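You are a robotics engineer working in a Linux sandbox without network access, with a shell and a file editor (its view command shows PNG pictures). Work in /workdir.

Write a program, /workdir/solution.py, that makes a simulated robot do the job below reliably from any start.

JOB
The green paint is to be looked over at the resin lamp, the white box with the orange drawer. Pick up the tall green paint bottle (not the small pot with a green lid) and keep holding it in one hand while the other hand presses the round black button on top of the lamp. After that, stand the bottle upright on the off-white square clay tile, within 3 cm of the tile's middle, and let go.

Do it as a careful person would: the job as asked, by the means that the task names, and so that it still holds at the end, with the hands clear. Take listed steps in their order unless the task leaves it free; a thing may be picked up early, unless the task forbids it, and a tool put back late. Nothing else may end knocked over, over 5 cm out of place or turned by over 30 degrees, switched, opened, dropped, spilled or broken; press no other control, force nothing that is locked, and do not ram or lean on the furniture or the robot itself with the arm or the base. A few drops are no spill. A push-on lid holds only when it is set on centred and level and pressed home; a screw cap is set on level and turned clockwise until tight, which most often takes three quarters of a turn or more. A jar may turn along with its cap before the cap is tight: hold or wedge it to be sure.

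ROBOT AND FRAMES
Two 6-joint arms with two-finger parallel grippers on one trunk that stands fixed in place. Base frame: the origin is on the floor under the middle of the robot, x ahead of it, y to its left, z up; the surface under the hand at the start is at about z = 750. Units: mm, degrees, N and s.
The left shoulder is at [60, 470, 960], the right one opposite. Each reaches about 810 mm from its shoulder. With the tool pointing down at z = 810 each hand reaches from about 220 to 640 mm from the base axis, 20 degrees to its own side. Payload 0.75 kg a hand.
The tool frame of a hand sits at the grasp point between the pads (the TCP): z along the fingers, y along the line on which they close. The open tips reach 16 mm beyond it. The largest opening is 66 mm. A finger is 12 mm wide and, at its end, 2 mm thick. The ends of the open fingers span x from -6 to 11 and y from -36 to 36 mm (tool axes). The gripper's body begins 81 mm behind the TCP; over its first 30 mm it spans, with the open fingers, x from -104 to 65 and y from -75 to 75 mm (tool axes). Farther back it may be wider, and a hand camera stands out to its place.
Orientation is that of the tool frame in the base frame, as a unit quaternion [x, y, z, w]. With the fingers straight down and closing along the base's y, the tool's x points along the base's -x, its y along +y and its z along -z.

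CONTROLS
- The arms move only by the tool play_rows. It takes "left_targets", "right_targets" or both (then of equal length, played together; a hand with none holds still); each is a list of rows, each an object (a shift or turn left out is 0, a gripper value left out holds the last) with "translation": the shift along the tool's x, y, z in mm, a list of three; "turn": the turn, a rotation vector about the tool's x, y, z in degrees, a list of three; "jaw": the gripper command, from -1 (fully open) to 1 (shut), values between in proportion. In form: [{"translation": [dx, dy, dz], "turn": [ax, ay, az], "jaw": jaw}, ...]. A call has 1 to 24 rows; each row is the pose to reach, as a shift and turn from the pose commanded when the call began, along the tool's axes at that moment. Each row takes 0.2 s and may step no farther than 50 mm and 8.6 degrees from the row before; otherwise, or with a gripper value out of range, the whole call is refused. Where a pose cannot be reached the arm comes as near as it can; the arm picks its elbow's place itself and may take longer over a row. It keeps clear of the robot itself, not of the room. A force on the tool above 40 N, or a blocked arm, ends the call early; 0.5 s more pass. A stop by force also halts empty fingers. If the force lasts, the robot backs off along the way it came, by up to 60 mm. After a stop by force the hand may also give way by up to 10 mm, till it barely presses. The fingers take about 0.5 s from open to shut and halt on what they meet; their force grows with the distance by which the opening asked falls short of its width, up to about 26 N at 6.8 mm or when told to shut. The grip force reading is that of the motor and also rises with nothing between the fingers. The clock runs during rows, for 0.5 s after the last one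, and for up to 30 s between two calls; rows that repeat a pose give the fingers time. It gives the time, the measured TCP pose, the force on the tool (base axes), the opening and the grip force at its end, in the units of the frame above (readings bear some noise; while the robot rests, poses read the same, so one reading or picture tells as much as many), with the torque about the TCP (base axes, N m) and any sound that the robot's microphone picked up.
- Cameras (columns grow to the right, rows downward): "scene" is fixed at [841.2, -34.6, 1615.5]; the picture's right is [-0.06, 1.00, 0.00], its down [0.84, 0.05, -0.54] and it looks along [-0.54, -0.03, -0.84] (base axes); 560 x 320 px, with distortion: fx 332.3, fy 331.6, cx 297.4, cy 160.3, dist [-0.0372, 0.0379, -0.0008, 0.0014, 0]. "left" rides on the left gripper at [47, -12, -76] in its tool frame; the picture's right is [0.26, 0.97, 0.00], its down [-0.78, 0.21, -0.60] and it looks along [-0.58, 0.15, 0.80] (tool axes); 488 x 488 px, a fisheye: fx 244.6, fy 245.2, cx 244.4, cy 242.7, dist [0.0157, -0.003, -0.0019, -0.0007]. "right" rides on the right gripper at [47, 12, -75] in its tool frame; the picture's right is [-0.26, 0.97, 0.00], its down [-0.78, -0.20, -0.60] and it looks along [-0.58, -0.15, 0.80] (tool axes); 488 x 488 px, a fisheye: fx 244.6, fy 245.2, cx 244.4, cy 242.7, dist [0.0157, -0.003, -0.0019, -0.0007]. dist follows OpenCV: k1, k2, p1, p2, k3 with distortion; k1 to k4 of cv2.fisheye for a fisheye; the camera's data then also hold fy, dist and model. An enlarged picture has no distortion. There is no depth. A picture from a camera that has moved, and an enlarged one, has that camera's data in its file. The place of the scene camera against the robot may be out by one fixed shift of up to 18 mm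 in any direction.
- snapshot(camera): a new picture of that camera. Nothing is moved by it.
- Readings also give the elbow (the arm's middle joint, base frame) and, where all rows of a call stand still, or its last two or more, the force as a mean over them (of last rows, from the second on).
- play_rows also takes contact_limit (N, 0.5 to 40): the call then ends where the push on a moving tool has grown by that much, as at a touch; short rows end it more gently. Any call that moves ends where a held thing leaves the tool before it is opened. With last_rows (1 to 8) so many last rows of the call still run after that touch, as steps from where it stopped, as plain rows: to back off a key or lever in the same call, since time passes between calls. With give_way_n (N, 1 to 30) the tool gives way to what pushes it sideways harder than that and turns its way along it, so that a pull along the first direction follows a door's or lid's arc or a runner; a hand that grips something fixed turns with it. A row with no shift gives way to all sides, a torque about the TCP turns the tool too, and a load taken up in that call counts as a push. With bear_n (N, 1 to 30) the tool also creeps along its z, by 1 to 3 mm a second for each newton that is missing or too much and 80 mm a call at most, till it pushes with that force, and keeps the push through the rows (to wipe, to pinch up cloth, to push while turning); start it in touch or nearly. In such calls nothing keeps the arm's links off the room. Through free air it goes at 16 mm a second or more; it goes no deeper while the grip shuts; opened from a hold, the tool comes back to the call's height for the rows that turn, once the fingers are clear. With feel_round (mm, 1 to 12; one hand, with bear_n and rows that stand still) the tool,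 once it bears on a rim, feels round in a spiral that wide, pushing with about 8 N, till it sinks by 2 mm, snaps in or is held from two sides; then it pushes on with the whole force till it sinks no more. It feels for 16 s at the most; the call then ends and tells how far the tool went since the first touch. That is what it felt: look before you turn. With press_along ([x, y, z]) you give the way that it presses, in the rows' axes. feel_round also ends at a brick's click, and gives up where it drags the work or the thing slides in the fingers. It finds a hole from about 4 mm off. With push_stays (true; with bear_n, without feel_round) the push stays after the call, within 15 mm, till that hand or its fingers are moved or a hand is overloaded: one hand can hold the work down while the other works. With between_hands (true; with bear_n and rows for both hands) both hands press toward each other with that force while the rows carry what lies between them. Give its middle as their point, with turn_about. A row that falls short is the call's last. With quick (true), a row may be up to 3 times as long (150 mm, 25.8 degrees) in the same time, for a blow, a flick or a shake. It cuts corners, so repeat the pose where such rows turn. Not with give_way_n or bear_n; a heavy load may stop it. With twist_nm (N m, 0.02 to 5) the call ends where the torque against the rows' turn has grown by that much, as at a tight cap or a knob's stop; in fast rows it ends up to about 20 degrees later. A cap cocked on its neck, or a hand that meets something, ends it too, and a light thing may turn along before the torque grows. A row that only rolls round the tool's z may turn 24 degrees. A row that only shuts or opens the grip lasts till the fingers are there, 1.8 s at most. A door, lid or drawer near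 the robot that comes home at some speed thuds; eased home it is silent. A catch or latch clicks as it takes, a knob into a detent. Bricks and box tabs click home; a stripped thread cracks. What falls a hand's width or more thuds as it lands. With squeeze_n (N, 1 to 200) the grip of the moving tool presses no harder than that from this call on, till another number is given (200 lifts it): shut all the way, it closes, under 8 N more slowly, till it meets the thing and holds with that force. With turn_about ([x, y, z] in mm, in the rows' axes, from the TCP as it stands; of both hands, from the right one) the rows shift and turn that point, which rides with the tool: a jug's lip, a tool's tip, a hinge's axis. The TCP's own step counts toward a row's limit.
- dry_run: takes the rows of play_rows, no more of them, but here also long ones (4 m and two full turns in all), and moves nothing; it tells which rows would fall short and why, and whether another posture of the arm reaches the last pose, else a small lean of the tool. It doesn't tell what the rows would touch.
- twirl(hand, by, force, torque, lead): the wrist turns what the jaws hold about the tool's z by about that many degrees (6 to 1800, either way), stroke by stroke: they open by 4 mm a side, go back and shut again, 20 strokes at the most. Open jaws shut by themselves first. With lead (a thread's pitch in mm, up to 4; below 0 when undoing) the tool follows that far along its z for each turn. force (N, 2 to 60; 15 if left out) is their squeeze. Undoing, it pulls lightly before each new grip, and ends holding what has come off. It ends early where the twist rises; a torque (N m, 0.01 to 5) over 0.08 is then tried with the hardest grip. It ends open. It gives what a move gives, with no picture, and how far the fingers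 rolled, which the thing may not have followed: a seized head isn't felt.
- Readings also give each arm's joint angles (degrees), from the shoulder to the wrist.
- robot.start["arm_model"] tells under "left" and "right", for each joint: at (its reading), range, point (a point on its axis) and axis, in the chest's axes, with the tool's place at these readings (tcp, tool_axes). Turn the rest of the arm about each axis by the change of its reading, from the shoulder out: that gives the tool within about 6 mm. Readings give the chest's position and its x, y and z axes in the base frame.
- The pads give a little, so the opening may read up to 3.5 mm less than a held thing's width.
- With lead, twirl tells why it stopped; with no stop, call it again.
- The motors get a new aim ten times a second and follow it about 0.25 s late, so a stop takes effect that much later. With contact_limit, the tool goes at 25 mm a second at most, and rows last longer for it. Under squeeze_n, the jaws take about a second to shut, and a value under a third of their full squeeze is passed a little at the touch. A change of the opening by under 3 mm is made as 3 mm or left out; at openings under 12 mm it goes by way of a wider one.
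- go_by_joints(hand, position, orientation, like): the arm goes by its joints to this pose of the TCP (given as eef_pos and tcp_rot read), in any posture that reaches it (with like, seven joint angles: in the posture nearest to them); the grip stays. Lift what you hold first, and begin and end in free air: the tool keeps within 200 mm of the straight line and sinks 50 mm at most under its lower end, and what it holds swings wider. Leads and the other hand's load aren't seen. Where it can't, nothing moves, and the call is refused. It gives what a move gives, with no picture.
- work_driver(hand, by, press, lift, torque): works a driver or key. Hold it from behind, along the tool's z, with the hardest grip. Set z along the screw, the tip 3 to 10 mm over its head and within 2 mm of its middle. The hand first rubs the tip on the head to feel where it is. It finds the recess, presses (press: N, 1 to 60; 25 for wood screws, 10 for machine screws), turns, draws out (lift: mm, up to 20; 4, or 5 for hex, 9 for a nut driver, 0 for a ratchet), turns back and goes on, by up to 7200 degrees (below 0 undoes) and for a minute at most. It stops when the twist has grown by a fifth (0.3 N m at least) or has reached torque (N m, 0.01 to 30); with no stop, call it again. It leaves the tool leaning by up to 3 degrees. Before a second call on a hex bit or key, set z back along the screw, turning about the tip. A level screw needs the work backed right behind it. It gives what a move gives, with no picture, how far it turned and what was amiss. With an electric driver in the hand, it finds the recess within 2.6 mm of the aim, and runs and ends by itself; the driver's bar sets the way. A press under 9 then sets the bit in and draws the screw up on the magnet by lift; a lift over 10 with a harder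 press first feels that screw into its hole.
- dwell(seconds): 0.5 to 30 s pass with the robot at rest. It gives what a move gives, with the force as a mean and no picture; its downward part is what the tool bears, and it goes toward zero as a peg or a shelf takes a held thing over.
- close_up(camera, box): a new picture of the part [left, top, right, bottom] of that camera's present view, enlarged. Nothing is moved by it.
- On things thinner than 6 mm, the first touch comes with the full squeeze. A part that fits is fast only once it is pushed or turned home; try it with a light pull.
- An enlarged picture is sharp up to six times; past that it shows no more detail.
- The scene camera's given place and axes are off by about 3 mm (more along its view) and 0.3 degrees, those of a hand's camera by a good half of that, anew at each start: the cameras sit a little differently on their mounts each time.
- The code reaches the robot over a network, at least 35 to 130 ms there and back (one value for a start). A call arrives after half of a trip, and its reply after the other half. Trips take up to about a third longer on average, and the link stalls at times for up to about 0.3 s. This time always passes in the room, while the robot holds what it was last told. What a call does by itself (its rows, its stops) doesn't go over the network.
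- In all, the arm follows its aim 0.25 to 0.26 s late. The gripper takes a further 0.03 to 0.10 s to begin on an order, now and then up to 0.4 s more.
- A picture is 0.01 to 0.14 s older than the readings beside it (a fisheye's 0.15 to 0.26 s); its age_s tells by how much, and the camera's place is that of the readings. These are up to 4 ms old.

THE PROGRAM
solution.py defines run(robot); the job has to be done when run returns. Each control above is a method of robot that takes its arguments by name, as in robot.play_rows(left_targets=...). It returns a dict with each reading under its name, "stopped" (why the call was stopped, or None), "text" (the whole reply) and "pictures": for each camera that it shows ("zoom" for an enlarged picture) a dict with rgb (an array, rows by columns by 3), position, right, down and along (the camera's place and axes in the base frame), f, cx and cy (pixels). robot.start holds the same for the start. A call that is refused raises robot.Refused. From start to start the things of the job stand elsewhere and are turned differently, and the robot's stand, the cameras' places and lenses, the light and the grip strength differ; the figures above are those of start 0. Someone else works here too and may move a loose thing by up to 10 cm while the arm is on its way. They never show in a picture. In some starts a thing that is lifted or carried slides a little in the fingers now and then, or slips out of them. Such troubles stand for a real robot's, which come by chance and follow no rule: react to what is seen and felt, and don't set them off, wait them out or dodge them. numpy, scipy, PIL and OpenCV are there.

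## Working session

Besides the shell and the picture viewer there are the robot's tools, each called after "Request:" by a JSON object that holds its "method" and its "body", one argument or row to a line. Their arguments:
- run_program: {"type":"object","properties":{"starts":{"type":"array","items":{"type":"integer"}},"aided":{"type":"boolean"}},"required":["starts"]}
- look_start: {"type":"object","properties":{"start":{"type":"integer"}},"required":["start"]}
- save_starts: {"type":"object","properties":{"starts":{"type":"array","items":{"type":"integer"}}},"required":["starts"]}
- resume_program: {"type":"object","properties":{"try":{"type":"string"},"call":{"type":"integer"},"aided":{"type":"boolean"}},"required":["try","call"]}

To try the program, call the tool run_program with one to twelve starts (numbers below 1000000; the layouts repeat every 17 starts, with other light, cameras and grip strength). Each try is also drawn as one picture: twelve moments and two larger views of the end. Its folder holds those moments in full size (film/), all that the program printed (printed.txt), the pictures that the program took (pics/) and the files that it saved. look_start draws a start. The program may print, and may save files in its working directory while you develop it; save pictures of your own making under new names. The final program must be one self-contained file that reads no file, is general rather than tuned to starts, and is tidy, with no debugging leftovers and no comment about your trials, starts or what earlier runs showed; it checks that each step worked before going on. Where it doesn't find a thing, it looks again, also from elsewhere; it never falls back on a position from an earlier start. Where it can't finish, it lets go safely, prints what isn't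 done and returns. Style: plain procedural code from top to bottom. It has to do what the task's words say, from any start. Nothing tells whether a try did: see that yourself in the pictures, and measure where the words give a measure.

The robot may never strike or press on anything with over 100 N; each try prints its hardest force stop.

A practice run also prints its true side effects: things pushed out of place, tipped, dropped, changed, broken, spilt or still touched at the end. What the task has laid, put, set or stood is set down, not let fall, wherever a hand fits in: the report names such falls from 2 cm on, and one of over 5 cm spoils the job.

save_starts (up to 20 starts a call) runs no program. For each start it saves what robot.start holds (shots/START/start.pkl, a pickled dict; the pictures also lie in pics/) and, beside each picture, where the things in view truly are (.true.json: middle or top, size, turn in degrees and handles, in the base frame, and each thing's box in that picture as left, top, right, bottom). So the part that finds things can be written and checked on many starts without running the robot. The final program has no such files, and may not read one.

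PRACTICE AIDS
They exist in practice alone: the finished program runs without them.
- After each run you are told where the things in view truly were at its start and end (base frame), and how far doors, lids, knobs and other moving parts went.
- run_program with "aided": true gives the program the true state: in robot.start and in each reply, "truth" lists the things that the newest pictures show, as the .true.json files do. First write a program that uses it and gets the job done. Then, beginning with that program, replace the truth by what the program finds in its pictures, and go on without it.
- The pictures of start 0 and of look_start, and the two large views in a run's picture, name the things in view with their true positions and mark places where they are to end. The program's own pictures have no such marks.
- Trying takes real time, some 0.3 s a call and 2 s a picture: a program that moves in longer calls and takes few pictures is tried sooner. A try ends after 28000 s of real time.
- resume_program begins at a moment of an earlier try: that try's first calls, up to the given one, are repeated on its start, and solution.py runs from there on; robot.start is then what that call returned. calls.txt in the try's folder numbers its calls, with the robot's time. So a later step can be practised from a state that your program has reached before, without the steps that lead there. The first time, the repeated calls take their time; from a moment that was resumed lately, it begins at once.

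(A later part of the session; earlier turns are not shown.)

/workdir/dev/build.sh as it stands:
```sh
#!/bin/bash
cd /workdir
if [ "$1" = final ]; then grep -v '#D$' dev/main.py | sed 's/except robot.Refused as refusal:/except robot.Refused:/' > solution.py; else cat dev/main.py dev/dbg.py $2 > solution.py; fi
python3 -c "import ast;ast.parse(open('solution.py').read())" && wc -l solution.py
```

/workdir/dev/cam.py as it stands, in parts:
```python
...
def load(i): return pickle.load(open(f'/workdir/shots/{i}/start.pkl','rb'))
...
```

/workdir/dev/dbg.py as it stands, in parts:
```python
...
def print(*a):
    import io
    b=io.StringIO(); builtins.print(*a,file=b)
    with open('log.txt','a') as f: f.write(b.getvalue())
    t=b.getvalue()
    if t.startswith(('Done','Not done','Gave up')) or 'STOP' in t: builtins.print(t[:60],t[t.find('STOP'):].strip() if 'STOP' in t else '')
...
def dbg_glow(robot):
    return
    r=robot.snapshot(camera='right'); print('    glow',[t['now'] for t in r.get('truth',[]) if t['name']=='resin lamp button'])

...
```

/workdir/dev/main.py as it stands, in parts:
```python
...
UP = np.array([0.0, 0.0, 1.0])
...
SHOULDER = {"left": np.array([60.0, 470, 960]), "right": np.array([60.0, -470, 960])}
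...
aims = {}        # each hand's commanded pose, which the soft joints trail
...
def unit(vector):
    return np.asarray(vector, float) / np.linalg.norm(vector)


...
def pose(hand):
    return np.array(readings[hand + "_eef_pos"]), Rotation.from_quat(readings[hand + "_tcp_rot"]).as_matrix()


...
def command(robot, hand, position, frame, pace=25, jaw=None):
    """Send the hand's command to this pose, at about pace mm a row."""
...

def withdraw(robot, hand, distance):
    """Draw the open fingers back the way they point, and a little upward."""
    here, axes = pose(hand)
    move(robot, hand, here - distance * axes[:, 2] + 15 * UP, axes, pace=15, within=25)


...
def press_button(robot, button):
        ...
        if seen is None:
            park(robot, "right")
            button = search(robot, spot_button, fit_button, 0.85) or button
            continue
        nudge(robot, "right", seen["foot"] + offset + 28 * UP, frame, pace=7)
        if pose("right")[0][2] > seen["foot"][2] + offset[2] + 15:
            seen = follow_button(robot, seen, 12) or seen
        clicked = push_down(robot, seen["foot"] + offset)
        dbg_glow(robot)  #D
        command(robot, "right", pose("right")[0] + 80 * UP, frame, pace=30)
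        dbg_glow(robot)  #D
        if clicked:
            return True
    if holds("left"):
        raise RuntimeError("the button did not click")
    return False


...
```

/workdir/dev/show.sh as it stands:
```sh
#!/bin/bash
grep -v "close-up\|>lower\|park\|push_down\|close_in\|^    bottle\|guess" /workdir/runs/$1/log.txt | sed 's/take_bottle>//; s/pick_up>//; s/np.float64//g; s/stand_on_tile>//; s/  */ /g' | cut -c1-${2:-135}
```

View /workdir/runs/012_start11/film.png

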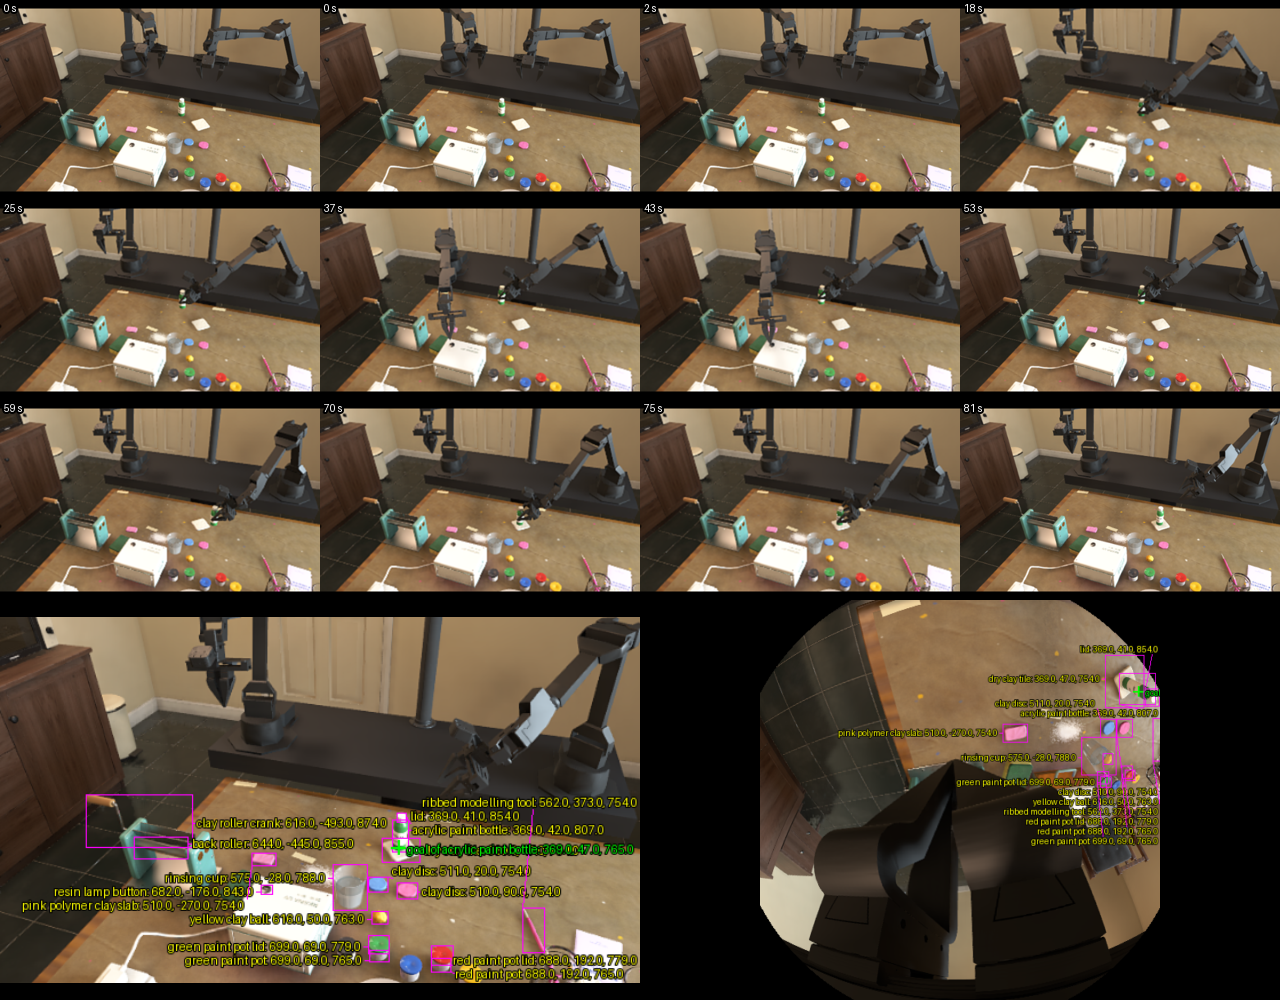

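```bash
cd /workdir && sed -n 36,44p runs/012_start11/log.txt | sed 's/  */ /g' | cut -c1-230; sed -n 1,80p runs/012_start11/calls.txt | sed -n 30,46p | cut -c1-330; for s in 15 1 34 6 4 7 8 9 12 16 13; do echo "== $s"; grep -A3 "^press_button r" runs/012_start$s/log.txt | sed 's/  */ /g' | cut -c1-150; done
```

```text
press_button>push_down r 45.2 [ 684.1 -180. 858.9] lag [ -5.3 -0.9 -11.9] F [10 2 7] w 32.0 J [24 50 59 0 27 -1] 
press_button r 46.3 [ 683.4 -181.7 861. ] lag [0. 0. 0.] F [2 0 1] w 32.0 J [24 50 59 0 28 -1] STOP stopped in row 3 (right hand): the force on the tool passed its limit at 40 N (the reading
park>rise>move r 48.7 [ 682. -181.8 946.5] lag [ 1.4 0.1 23.5] F [-5 -3 -8] w 32.0 J [24 46 49 0 44 -1] heard: click
park>travel>move r 53.1 [ 350.8 -419.3 1088.5] lag [-0.8 -0.7 1.5] F [12 4 6] w 32.0 J [ 9 -18 104 0 83 0] 
 guess spot_tile [345.4 56.1 750. ] axis [-0.3 2. ] 0.96 1.0 
 close-up [346.5 57. 750. ] axis [-1.4 3.1] 0.95 1.0 
 held [319.2 -69. 831.1] axis [ 1.1 -4.5] 0.83 1.0 tool [38.5 0.2 27.2]
view_tile>travel>move l 59.1 [406. 109.8 850.9] lag [ 2.9 -1.7 19.2] F [12 -8 -8] w 32.0 J [ 33 25 111 79 34 -113] 
 held [404.6 115.2 804.9] axis [ 3.3 -5.7] 0.84 0.99 tool [37.9 0.4 26.7]
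30 38.3 s play_rows
31 39.4 s play_rows
32 40.4 s play_rows
33 41.3 s play_rows
34 42.3 s play_rows
35 43.3 s play_rows
36 44.2 s play_rows
37 45.2 s play_rows
38 46.3 s play_rows
39 48.7 s play_rows
40 48.8 s dry_run
41 53.1 s play_rows
42 53.2 s snapshot
43 55.0 s close_up
44 55.2 s snapshot
45 55.5 s dry_run
46 59.1 s play_rows
== 15
press_button r 45.6 [ 676.5 -180.8 907.8] lag [ 3.2 1.5 32.9] F [-3 0 -9] w 29.3 J [25 46 56 0 36 0] 
park>rise>move r 46.9 [ 675. -181.4 938.3] lag [ 1.5 0.6 31.7] F [-4 0 -9] w 29.3 J [25 45 50 0 45 0] 
rise>move>nudge r 48.2 [ 677.8 -180.1 969.5] lag [ 0.2 -0.1 32.2] F [-1 0 -8] w 29.3 J [25 44 47 0 47 0] 
park>travel>move r 52.5 [ 353. -419.6 1086.8] lag [-3. -0.4 3.2] F [14 4 5] w 29.3 J [ 9 -17 104 0 84 0] 
== 1
press_button r 43.6 [ 681. -177.9 906.4] lag [ 3. 1.8 32.2] F [-1 0 -8] w 28.8 J [25 46 57 0 33 0] 
park>rise>move r 45.0 [ 680. -177.8 940.9] lag [ 1. -0.1 29.1] F [-3 -2 -8] w 28.8 J [25 46 49 0 43 0] 
rise>move>nudge r 46.1 [ 681.6 -177.6 967.8] lag [ 0.4 -0.4 31.3] F [ 6 4 -6] w 28.8 J [25 44 49 0 43 0] 
park>travel>move r 50.3 [ 353.8 -418.2 1087.1] lag [-3.8 -1.8 2.9] F [13 3 5] w 28.8 J [ 10 -17 103 0 84 0] 
== 34
press_button r 176.7 [ 680.2 -137.2 893.3] lag [ 3.8 3.8 43.7] F [ 1 0 -7] w 33.0 J [28 47 65 3 11 -3] 
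park>rise>move r 178.1 [ 677.7 -139.5 925.5] lag [ 2.5 2.3 44.5] F [-4 -1 -8] w 33.0 J [27 45 60 2 22 -1] 
rise>move>nudge r 179.6 [ 682.3 -137.4 969.1] lag [ 0.4 2.5 45.4] F [ 0 0 -7] w 33.0 J [27 42 59 2 22 -1] 
park>travel>move r 184.1 [ 354.2 -419. 1082.4] lag [-4.2 -1. 7.6] F [11 1 4] w 33.0 J [ 9 -16 103 0 84 0] 
== 6
press_button r 48.1 [ 632.3 -141. 911.4] lag [ 1.3 1.6 27.9] F [-1 -1 -7] w 28.8 J [29 42 60 0 39 0] 
park>rise>move r 49.5 [ 631.2 -142.1 940.6] lag [ 1.1 1.1 29.4] F [-1 -2 -9] w 28.8 J [29 42 54 0 48 0] 
rise>move>nudge r 50.7 [ 633.8 -139.4 973.8] lag [-0.4 -0.5 25.6] F [21 12 0] w 28.8 J [29 40 52 0 49 0] 
park>travel>move r 55.2 [ 352.5 -419.2 1088.8] lag [-2.5 -0.8 1.2] F [13 3 6] w 28.8 J [ 9 -18 103 0 84 0] 
== 4
press_button r 48.1 [ 668.9 -125.8 909.9] lag [ 2.7 2.3 31.7] F [ 0 0 -8] w 31.9 J [29 46 61 -1 21 1] 
park>rise>move r 49.3 [ 667.6 -125.1 936.7] lag [ 1.3 -0.7 33.3] F [ 0 0 -8] w 31.9 J [29 45 55 0 30 1] 
rise>move>nudge r 50.8 [ 669.4 -124.3 969.2] lag [ 0.8 -2.2 34.1] F [ 0 0 -9] w 31.9 J [29 43 54 0 31 1] 
park>travel>move r 55.3 [ 353.9 -421.3 1086. ] lag [-3.9 1.3 4. ] F [13 4 4] w 31.9 J [ 8 -17 104 1 84 -1] 
== 7
press_button r 48.8 [ 681. -137.6 898.2] lag [ 4.3 1.3 34.9] F [ -4 -2 -10] w 32.2 J [27 49 54 1 28 -2] 
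park>rise>move r 50.2 [ 679.1 -137.7 934.4] lag [ 1.9 0.1 35.6] F [ -3 -1 -10] w 32.2 J [27 49 47 2 39 -2] 
rise>move>nudge r 51.6 [ 683.8 -138. 970.7] lag [-0.9 0.5 34.9] F [ -3 -3 -10] w 32.2 J [27 47 44 1 40 -1] 
park>travel>move r 56.3 [ 353.1 -419.6 1087.4] lag [-3.1 -0.4 2.6] F [14 4 6] w 32.2 J [ 9 -17 103 0 84 -1] 
== 8
press_button r 47.3 [ 676.7 -180.4 910. ] lag [ 3.2 1.3 29.6] F [-5 -2 -9] w 32.1 J [25 45 57 -1 35 1] 
park>rise>move r 48.8 [ 674.7 -180.9 940.3] lag [ 2. 0.5 29.7] F [-5 -3 -9] w 32.1 J [25 45 50 0 45 1] 
rise>move>nudge r 50.0 [ 678.3 -179.1 970.1] lag [ 0.4 -0.8 29.6] F [ 8 3 -4] w 32.1 J [25 44 48 -1 46 1] 
park>travel>move r 54.3 [ 354.5 -417.8 1087.4] lag [-4.5 -2.2 2.6] F [12 3 4] w 32.1 J [ 9 -17 103 0 84 0] 
== 9
press_button r 46.3 [ 674.3 -122.9 911. ] lag [ 3. 0.7 32.5] F [-3 -1 -8] w 30.7 J [29 47 58 -3 23 4] 
park>rise>move r 47.4 [ 671.4 -123.6 938. ] lag [ 2.9 0.7 32. ] F [-2 -1 -9] w 30.7 J [29 46 54 -2 30 4] 
rise>move>nudge r 48.8 [ 675.1 -123. 969.6] lag [ 2.1 0.8 32.4] F [-1 -1 -9] w 30.7 J [29 44 52 -3 32 4] 
park>travel>move r 53.5 [ 352.9 -418.8 1086.6] lag [-2.9 -1.2 3.4] F [8 3 1] w 30.7 J [ 9 -17 104 0 84 0] 
== 12
press_button r 45.8 [ 675. -135.5 907.4] lag [ 1.8 1.3 32.1] F [-3 -1 -9] w 29.9 J [28 47 59 0 24 0] 
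park>rise>move r 47.1 [ 674.1 -135.3 937.8] lag [ 0.9 -0.2 32.2] F [-4 -1 -9] w 29.9 J [28 46 53 0 34 0] 
rise>move>nudge r 48.5 [ 675.9 -134.1 969.1] lag [ 0. -1.6 33.1] F [-2 -2 -8] w 29.9 J [28 44 52 0 34 0] 
park>travel>move r 52.9 [ 354.3 -419.1 1087. ] lag [-4.3 -0.9 3. ] F [13 2 4] w 29.6 J [ 9 -17 103 0 84 0] 
== 16
press_button r 44.5 [ 686.8 -147.2 902.9] lag [ 1.7 -0.9 34.1] F [ -3 0 -10] w 32.8 J [26 49 53 2 29 -2] 
park>rise>move r 45.9 [ 685.7 -147.1 938.7] lag [ 1.1 -0.1 31.3] F [-3 -2 -9] w 32.8 J [26 49 46 2 39 -2] 
rise>move>nudge r 47.2 [ 689.8 -147.2 967.2] lag [-1.9 -0.1 34.1] F [-2 -1 -9] w 32.8 J [26 48 43 1 41 -1] 
park>travel>move r 51.6 [ 353.1 -418.3 1086.7] lag [-3.1 -1.7 3.3] F [13 4 6] w 32.8 J [ 9 -18 104 0 83 0] 
== 13
press_button r 46.7 [ 680.4 -141.9 905.9] lag [ 3.5 1. 30.7] F [-4 -2 -8] w 30.4 J [27 47 60 0 21 0] 
park>rise>move r 48.1 [ 680.1 -141.8 941.3] lag [ 0.3 -0.1 28.7] F [-5 -1 -9] w 30.4 J [27 45 54 0 30 0] 
rise>move>nudge r 49.4 [ 681.7 -142.3 969.5] lag [-1. 0.3 29.2] F [ 8 3 -5] w 30.4 J [27 43 54 0 31 0] 
park>travel>move r 53.9 [ 352.5 -420.3 1088.9] lag [-2.5 0.3 1.1] F [13 2 6] w 30.4 J [ 9 -18 104 0 84 0] 
```

```bash
cd /workdir && grep -n "guess\|close-up\|^take \|search>" runs/012_start34/log.txt | sed 's/  */ /g' | cut -c1-120; python3 -c "
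import pickle
s=pickle.load(open('shots/0/start.pkl','rb'))
for j in s['arm_model']['right']['joints'] if isinstance(s['arm_model']['right'],dict) and 'joints' in s['arm_model']['right'] else [s['arm_model']['right']]: print(j)
"; ls runs/012_start34/pics | grep -v json | head -70 | tr '\n' ' '
```

```text
1: guess spot_button [ 693.4 -120.8 840. ] axis [0.5 0.9] 0.93 1.0 
2: close-up [ 693.7 -122. 840. ] axis [0.9 1.6] 0.95 1.0 
3: guess spot_tile [399.3 88.8 750. ] axis [ 3.2 -3.4] 0.82 1.0 
4: close-up [399.3 88.1 750. ] axis [ 5.2 -4.3] 0.81 1.0 
5: guess spot_tile [127.8 759.5 750.5] axis [ -6.7 -25.3] 0.77 1.0 
6: close-up [128.7 749.5 751.2] axis [-10.2 -36.1] 0.84 0.97 
7: guess spot_tile [608.5 554. 750.1] axis [-1.1 -1.3] 0.72 1.0 
8: close-up [605. 549.6 750.2] axis [-2.5 0. ] 0.7 1.0 
10: guess spot_tile [127.8 759.2 750.6] axis [ -6.5 -25.3] 0.77 1.0 
11: close-up [128.7 748.9 751.2] axis [-10.3 -36.2] 0.84 0.97 
12: guess spot_tile [397.8 89.6 750. ] axis [ 3.5 -3. ] 0.76 0.74 
13: close-up [397.8 90. 750. ] axis [ 6. -5.3] 0.8 0.68 
14: guess spot_tile [902.4 278.9 750.2] axis [ -2.5 -14.8] 0.71 1.0 
15: close-up [907.4 275.4 750.6] axis [ -7. -23.4] 0.71 1.0 
17: guess spot_tile [127.8 759.5 750.5] axis [ -6.5 -25.3] 0.77 1.0 
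18: close-up [128.9 749.4 751.1] axis [ -9.8 -36.4] 0.84 0.97 
19: guess spot_tile [398.1 88.4 750. ] axis [ 3.6 -2.1] 0.76 0.72 
20: close-up [397.9 88.9 750. ] axis [ 6.2 -4.3] 0.8 0.66 
21: guess spot_tile [902.2 278.9 750.2] axis [ -2.6 -14.8] 0.72 1.0 
22: close-up [909.4 275.5 750.6] axis [ -8. -20.8] 0.74 1.0 
24: guess spot_tile [399. 94.1 750.1] axis [ 4. -7.6] 0.8 1.0 
25: close-up [399.4 92.1 750.1] axis [ 6.3 -7.6] 0.81 1.0 
26: guess spot_tile [902.3 278.5 750.2] axis [ -2.7 -14.7] 0.71 1.0 
27: close-up [908.5 275.9 750.7] axis [ -7.4 -21.8] 0.72 1.0 
29: guess spot_tile [398.7 93.9 750.1] axis [ 4.2 -7.2] 0.8 1.0 
30: close-up [399.3 92.3 750.1] axis [ 6.5 -7.7] 0.8 1.0 
31: guess spot_tile [902.2 277.7 750.3] axis [ -3. -14.7] 0.71 1.0 
32: close-up [909.9 274.4 750.7] axis [ -5.2 -23.4] 0.75 1.0 
33:search>travel>move r 23.3 [ 418.7 -230.2 1079.7] lag [1.3 0.2 0.3] F [-16 -10 -11] w 66.0 J [33 14 66 0 98 14] 
34: guess spot_tile [392.9 68.8 725.6] axis [-0.7 0.9] 0.97 1.0 
35: close-up [393.4 72.8 720.5] axis [-1.2 1.5] 0.97 1.0 
37: guess spot_bottle [ 290.4 -151.8 750. ] axis [-0.1 0.2] 0.8 1.0 
38: close-up [ 291. -153.1 750. ] axis [-0.1 0.5] 0.9 1.0 
39:take left {'left': np.float64(0.0), 'right': np.float64(0.75)}
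42: guess spot_bottle [ 285.2 -165.3 744. ] axis [-2.8 -2.6] 0.93 1.0 
55: guess spot_bottle [284.8 -68.4 768. ] axis [ 20.2 -53.6] 0.61 1.0 
56: close-up [287.6 -69.1 769. ] axis [ 18.2 -54.3] 0.59 1.0 
57: guess spot_bottle [ 305.6 -181.2 750. ] axis [-0. -1.1] 0.51 1.0 
58: close-up [ 306.5 -180.7 750. ] axis [-0.2 -2.4] 0.51 1.0 
59: guess spot_bottle [685.1 76.8 750. ] axis [-1. -1.6] 0.45 0.97 
60: close-up [686.7 77.2 750.1] axis [-2. -3.7] 0.45 0.96 
61: guess spot_bottle [284.8 -68.6 768. ] axis [ 20.2 -53.6] 0.6 1.0 
62: close-up [287.8 -69. 768.8] axis [ 18.2 -54.3] 0.59 1.0 
63: guess spot_bottle [ 305.5 -181.3 750. ] axis [ 0.1 -1.1] 0.51 1.0 
64: close-up [ 306.4 -180.6 750. ] axis [-0.1 -2.5] 0.51 1.0 
65: guess spot_bottle [685.1 76.5 750. ] axis [-1.3 -1.6] 0.45 0.97 
66: close-up [686.9 77.8 750. ] axis [-2.3 -3.7] 0.45 0.97 
69: guess spot_bottle [285. -68.5 768.1] axis [ 20.2 -53.6] 0.6 1.0 
70: close-up [287.9 -68.9 768.7] axis [ 18.1 -54.3] 0.59 1.0 
71: guess spot_bottle [ 305.5 -181.5 750. ] axis [ 0.1 -1. ] 0.51 1.0 
72: close-up [ 306.4 -181. 749.9] axis [-0.1 -2.2] 0.51 1.0 
73: guess spot_bottle [684.9 77.4 750. ] axis [-0.9 -1.9] 0.45 0.97 
74: close-up [685.1 77.5 750. ] axis [-1.3 -4.1] 0.44 0.99 
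76: guess spot_bottle [284.9 -68.9 767.7] axis [ 20.3 -53.6] 0.6 1.0 
77: close-up [287.4 -69.3 768.6] axis [ 18.5 -54.2] 0.59 1.0 
78: guess spot_bottle [ 305.4 -181.2 750. ] axis [-0.1 -1.2] 0.52 0.98 
79: close-up [ 306.5 -180.9 750. ] axis [-0.1 -2.4] 0.52 1.0 
80: guess spot_bottle [684.4 76.5 750. ] axis [-0.7 -1.7] 0.45 0.97 
81: close-up [686. 77.3 750.1] axis [-1.7 -3.9] 0.44 0.97 
83: guess spot_bottle [285. -68.4 767.6] axis [ 20.2 -53.6] 0.6 1.0 
84: close-up [287.5 -69.5 768.7] axis [ 18.4 -54.2] 0.59 1.0 
85: guess spot_bottle [ 305.3 -181.1 750. ] axis [-0.1 -1.3] 0.52 0.98 
86: close-up [ 306.4 -180.4 750. ] axis [-0.1 -2.6] 0.51 1.0 
87: guess spot_bottle [685.1 77.3 750. ] axis [-1. -2.] 0.45 0.97 
88: close-up [685.3 77.7 750.1] axis [-1.7 -4.2] 0.44 0.99 
89:search>travel>move r 73.4 [ 418.5 -230.4 1076.4] lag [1.5 0.4 3.6] F [-13 -9 -7] w 65.8 J [33 15 66 0 98 13] 
90: guess spot_bottle [ 304.4 -156.7 763.2] axis [-9.6 56.5] 0.93 1.0 
91: close-up [ 304.6 -156.7 759.8] axis [-9.9 56.4] 0.94 0.99 
93:take left {'left': np.float64(0.0), 'right': np.float64(2.0)}
98: guess spot_bottle [ 300. -154.4 766.5] axis [-6.1 57. ] 0.9 1.0 
110: guess spot_bottle [283.9 -68. 768. ] axis [ 20.2 -53.6] 0.6 1.0 
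111: close-up [286.7 -68.4 768.9] axis [ 18.1 -54.3] 0.6 1.0 
112: guess spot_bottle [ 304.4 -181.3 750. ] axis [ 0.1 -1. ] 0.52 0.99 
113: close-up [ 305.4 -180.3 750. ] axis [-0. -2.3] 0.51 1.0 
114: guess spot_bottle [684.8 76.8 750. ] axis [-0.9 -1.8] 0.45 0.97 
115: close-up [685.8 77. 750.1] axis [-2. -4.] 0.44 0.99 
116: guess spot_bottle [283.8 -68.1 768.1] axis [ 20.4 -53.5] 0.6 1.0 
117: close-up [286.7 -68.7 769.1] axis [ 18.3 -54.2] 0.6 1.0 
118: guess spot_bottle [ 304.8 -180.6 750. ] axis [ 0.2 -1.2] 0.51 1.0 
119: close-up [ 305.3 -180.2 750. ] axis [ 0.1 -2.5] 0.52 1.0 
120: guess spot_bottle [685.2 77.8 749.9] axis [-0.8 -1.7] 0.45 0.97 
121: close-up [686.7 78.2 750. ] axis [-2.2 -3.8] 0.45 0.98 
124: guess spot_bottle [283.8 -68. 767.9] axis [ 20.2 -53.6] 0.6 1.0 
125: close-up [286.9 -68.3 768.8] axis [ 18. -54.3] 0.6 1.0 
126: guess spot_bottle [ 304.7 -181.1 750. ] axis [ 0.1 -1. ] 0.52 1.0 
127: close-up [ 305.2 -180.1 750. ] axis [ 0. -2.3] 0.51 1.0 
129: guess spot_bottle [283.9 -68.2 768.2] axis [ 20.3 -53.6] 0.6 1.0 
130: close-up [286.9 -68.5 769.2] axis [ 18.1 -54.3] 0.59 1.0 
131: guess spot_bottle [ 304.6 -181.5 750. ] axis [-0.2 -0.9] 0.53 0.97 
132: close-up [ 305.7 -180.4 750. ] axis [-0.3 -2.4] 0.52 1.0 
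133: guess spot_bottle [684.8 76.7 750. ] axis [-1. -1.7] 0.45 0.97 
134: close-up [686. 77.1 750. ] axis [-1.9 -3.9] 0.44 0.97 
136: guess spot_bottle [283.8 -68.2 768. ] axis [ 20.4 -53.5] 0.6 1.0 
137: close-up [286.4 -68.6 769. ] axis [ 18.5 -54.2] 0.59 1.0 
138: guess spot_bottle [ 303.6 -181.4 750. ] axis [ 0.1 -1. ] 0.53 0.97 
139: close-up [ 305.5 -180.2 750. ] axis [ 0. -2.4] 0.51 1.0 
140:search>travel>move r 119.3 [ 420.1 -230.8 1073.6] lag [-0.1 0.8 6.4] F [-16 -10 -10] w 66.0 J [33 15 66 0 98 13] 
141: guess spot_bottle [ 304.3 -157.2 762.7] axis [-10.4 56.3] 0.93 1.0 
142: close-up [ 303.9 -156.4 761.2] axis [-10.6 56.3] 0.95 0.99 
144:take left {'left': np.float64(1.1123923790991128), 'right': np.float64(2.0)}
149: guess spot_bottle [ 297.7 -154.2 766. ] axis [-7. 56.9] 0.93 1.0 
167: guess spot_button [ 691.2 -131. 837.2] axis [0.3 0.2] 0.95 1.0 
186: guess spot_tile [127.8 761.7 750.4] axis [ -6.4 -24.9] 0.77 1.0 
187: close-up [128.5 747.5 751.2] axis [-10.1 -36.9] 0.83 0.97 
188: guess spot_tile [903.1 278.2 750.3] axis [ -2.8 -15.6] 0.71 1.0 
189: close-up [908.5 273.5 750.7] axis [ -5.7 -24.4] 0.72 1.0 
194: guess spot_tile [127.8 761.9 750.5] axis [ -6.6 -24.8] 0.77 1.0 
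195: close-up [128.7 749. 751.1] axis [-10.1 -36.1] 0.84 0.97 
196: guess spot_tile [904.1 277.6 750.3] axis [ -4.4 -14.7] 0.71 1.0 
197: close-up [910.5 275.3 750.7] axis [ -9.5 -20.9] 0.74 1.0 
198: guess spot_tile [387.7 105.4 750.1] axis [ 6.4 -9.4] 0.7 0.79 
199: close-up [398.6 92.2 750.1] axis [ 7.1 -9. ] 0.77 0.64 
200: guess spot_tile [127.9 761.2 750.5] axis [ -7. -24.8] 0.77 1.0 
201: close-up [128.7 748.7 751.2] axis [-10.5 -36.2] 0.84 0.97 
202: guess spot_tile [903.3 277.8 750.4] axis [ -3.7 -14.4] 0.71 1.0 
203: close-up [909.5 275.4 750.7] axis [ -8.2 -21. ] 0.73 1.0 
204: guess spot_tile [387.8 104.8 750.1] axis [ 7. -9.] 0.71 0.78 
205: close-up [398.5 91.9 750.1] axis [ 7.5 -8.6] 0.77 0.64 
207: guess spot_tile [399.6 97. 750.2] axis [ 3.5 -10.3] 0.78 1.0 
208: close-up [399.6 93.9 750.2] axis [ 6.4 -10. ] 0.79 1.0 
209: guess spot_tile [903. 278.4 750.2] axis [ -3.3 -15.1] 0.71 1.0 
210: close-up [908.1 273.7 750.6] axis [ -6.5 -24.3] 0.72 1.0 
211:search>travel>move r 203.9 [ 421.6 -231.3 1073.4] lag [-1.6 1.3 6.6] F [-17 -10 -10] w 33.0 J [33 16 66 0 99 13] 
212: guess spot_tile [392.8 66.6 730.2] axis [-0.7 0.3] 0.95 1.0 
213: close-up [392.9 72. 722.4] axis [-1.1 1.3] 0.97 1.0 
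215: guess spot_tile [128. 761.2 750.5] axis [ -6.9 -24.7] 0.77 1.0 
216: close-up [128.8 748.8 751.2] axis [-10.6 -35.9] 0.84 0.97 
217: guess spot_tile [903.4 277.9 750.3] axis [ -4.1 -14.8] 0.71 1.0 
218: close-up [908.5 275.8 750.6] axis [ -7.6 -22.4] 0.72 1.0 
219: guess spot_tile [387.6 101.2 750.2] axis [ 8.3 -8.1] 0.71 0.85 
220: close-up [398.1 91.2 750.2] axis [ 8.4 -8. ] 0.78 0.71 
{'at': [49.78, 4.79, 0.0, 75.66, -0.07, 100.28, 49.66], 'range': [[-175.0, 175.0], [-104.0, 70.0], [0.0, 0.0], [2.0, 178.0], [-175.0, 175.0], [-105.0, 126.0], [-175.0, 175.0]], 'point': [[60.0, -470.0, -48.1], [60.0, -470.0, 0.0], [60.0, -470.0, 0.0], [114.5, -405.6, 294.0], [241.9, -255.0, 327.1], [305.5, -179.7, 343.7], [304.8, -180.8, 239.0]], 'axis': [[0.0, 0.0, 1.0], [-0.7636, 0.6457, 0.0], [0.0, 0.0, 0.0], [-0.7636, 0.6457, 0.0], [0.6368, 0.753, 0.1659], [-0.7634, 0.6459, -0.0012], [-0.0074, -0.0105, -0.9999]], 'slides': [False, False, False, False, False, False, False], 'tcp': [304.1, -181.8, 144.0], 'tool_axes': [[-1.0, -0.001, 0.0066], [-0.0011, 0.9999, -0.0105], [-0.0066, -0.0105, -0.9999]]}
000_left.png 000_right.png 000_scene.png 001_scene.png 002_zoom.png 003_scene.png 004_zoom.png 005_zoom.png 006_zoom.png 009_scene.png 010_zoom.png 011_zoom.png 012_zoom.png 016_scene.png 017_zoom.png 018_zoom.png 019_zoom.png 022_scene.png 023_zoom.png 024_zoom.png 027_scene.png 028_zoom.png 029_zoom.png 032_right.png 033_zoom.png 037_scene.png 038_zoom.png 043_left.png 045_left.png 048_left.png 050_left.png 055_left.png 059_scene.png 060_zoom.png 061_zoom.png 062_zoom.png 063_scene.png 064_zoom.png 065_zoom.png 066_zoom.png 071_scene.png 072_zoom.png 073_zoom.png 074_zoom.png 077_scene.png 078_zoom.png 079_zoom.png 080_zoom.png 083_scene.png 084_zoom.png 085_zoom.png 086_zoom.png 089_right.png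 090_zoom.png 099_left.png 101_left.png 103_left.png 106_left.png 110_left.png 113_scene.png 114_zoom.png 115_zoom.png 116_zoom.png 117_scene.png 118_zoom.png 119_zoom.png 120_zoom.png 125_scene.png 126_zoom.png 127_zoom.png 
```

View /workdir/runs/012_start34/film.png

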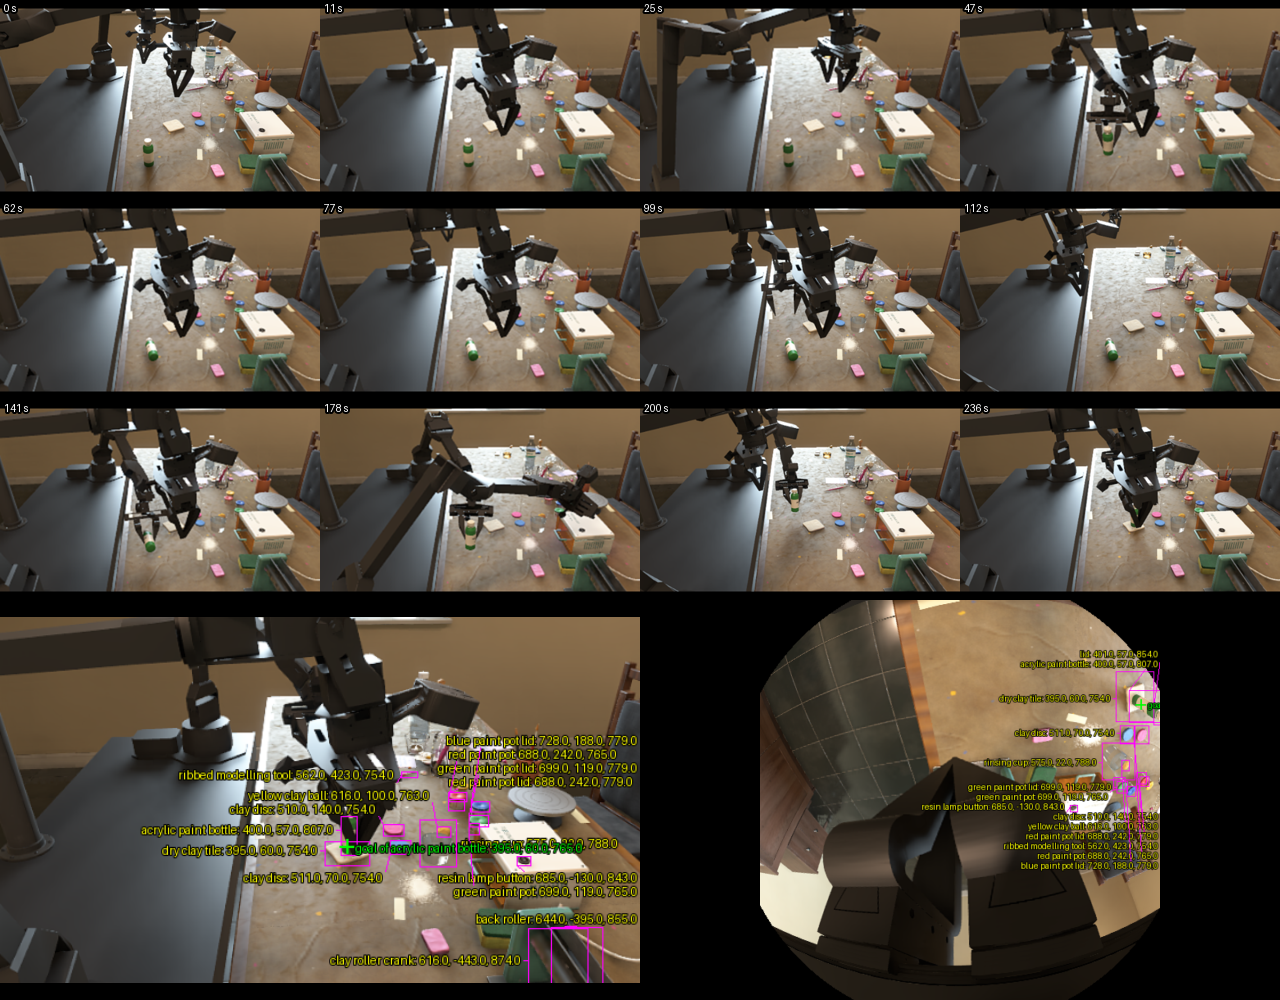

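```bash
cd /workdir && python3 - <<'E'
import re
s=open('dev/main.py').read()
s=s.replace('''def withdraw(robot, hand, distance):''','''def swing_up(robot, hand):
    """Raise the arm from its shoulder alone, so that the fingertips press no harder as they leave."""
    position, frame = aims[hand]
    arm = position - SHOULDER[hand]
    turn = Rotation.from_rotvec(8 * unit(np.cross(arm, UP)), degrees=True).as_matrix()
    command(robot, hand, SHOULDER[hand] + turn @ arm, turn @ frame, pace=14)


def withdraw(robot, hand, distance):''')
s=s.replace('''        dbg_glow(robot)  #D
        command(robot, "right", pose("right")[0] + 80 * UP, frame, pace=30)
        dbg_glow(robot)  #D
''','''        swing_up(robot, "right")
''')
open('dev/main.py','w').write(s)
E
dev/build.sh; for d in runs/007* runs/010* runs/012*; do echo -n "$d: "; grep -m2 "guess spot_bottle" $d/log.txt | sed 's/.*\[\(.*\)\] axis.*/\1/' | tr '\n' '|'; grep -m1 "pick_up>set_jaw.*w [23]" $d/log.txt | sed 's/lag.*//; s/.*\[/[/'; done; ls runs/012_start11
```

```text
872 solution.py
runs/007_start15:  321.8 -200.6  750. | 357.9 -181.9  755.9|[ 357.7 -190.3  807.6] 
runs/007_start27:  312.1 -130.3  750. | 328.1 -154.2  746.4|[ 324.7 -160.6  803.9] 
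runs/007_start3:  358.6 -140.4  750. | 378.1 -128.   746.3|[ 368.6 -132.7  801.2] 
runs/007_start31:  348.9 -163.7  750. | 351.1 -175.8  746.2|[ 352.2 -183.4  798.4] 
runs/007_start34:  290.4 -151.6  750. | 285.9 -165.   743.9|[ 284.1 -171.   800.4] 
runs/007_start36:  267.8 -141.9  750. |705.6  58.6 750. |[ 265.7 -154.   803.9] 
runs/010_start1:  274.5 -177.5  750. | 283.3 -176.7  742.3|[ 282.4 -183.9  799.2] 
runs/010_start13:  341.9 -141.   750. | 347.5 -142.3  751.6|[ 353.1 -144.5  806.3] 
runs/010_start14:  355.7 -190.6  750. | 352.7 -174.2  745.3|[ 352.3 -180.2  800.3] 
runs/010_start15:  321.6 -200.6  750. | 355.3 -185.1  754.1|[ 356.2 -189.7  808.6] 
runs/010_start2:  250.1 -163.   750.1| 259.3 -150.3  750.1|[ 263.6 -156.5  804.1] 
runs/010_start6:  356.3 -171.4  750. | 363.4 -170.7  761.8|[ 366.9 -169.5  815.5] 
runs/012_start1:  274.5 -177.4  750. | 282.9 -176.3  742.5|[ 281.3 -183.5  787.4] 
runs/012_start11: 290.2 -60.3 750. |315.9 -68.9 754.2|[317.6 -71.1 800.4] 
runs/012_start12:  299.4 -159.   750. | 318.6 -153.7  759.7|[ 324.5 -153.2  806.2] 
runs/012_start13:  341.9 -141.   750. | 347.9 -142.3  751.7|[ 353.8 -144.5  796.7] 
runs/012_start15:  321.6 -200.6  750. | 355.  -184.3  755. |[ 356.1 -190.1  799. ] 
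runs/012_start16:  336.1 -125.7  750. | 346.5 -115.6  745.8|[ 347.5 -119.   792.2] 
runs/012_start34:  290.4 -151.8  750. | 285.2 -165.3  744. |[ 283.7 -169.3  791.5] 
runs/012_start4: 341.8 -66.7 750. |358.  -65.1 746.6|[355.5 -69.1 793.7] 
runs/012_start6:  356.3 -171.4  750. | 364.3 -169.6  763.1|[ 367.1 -170.5  805. ] 
runs/012_start7: 400.4  26.7 750. |417.2  32.5 744.8|[416.6  29.  790.7] 
runs/012_start8:  301.3 -128.6  750. | 312.8 -117.7  749.9|[ 308.6 -121.4  796.9] 
runs/012_start9: 301.6 -32.5 750. |313.1 -28.1 754.5|[313.2 -29.  798.9] 
calls.txt
film
film.png
log.txt
pics
printed.txt
solution.py
```

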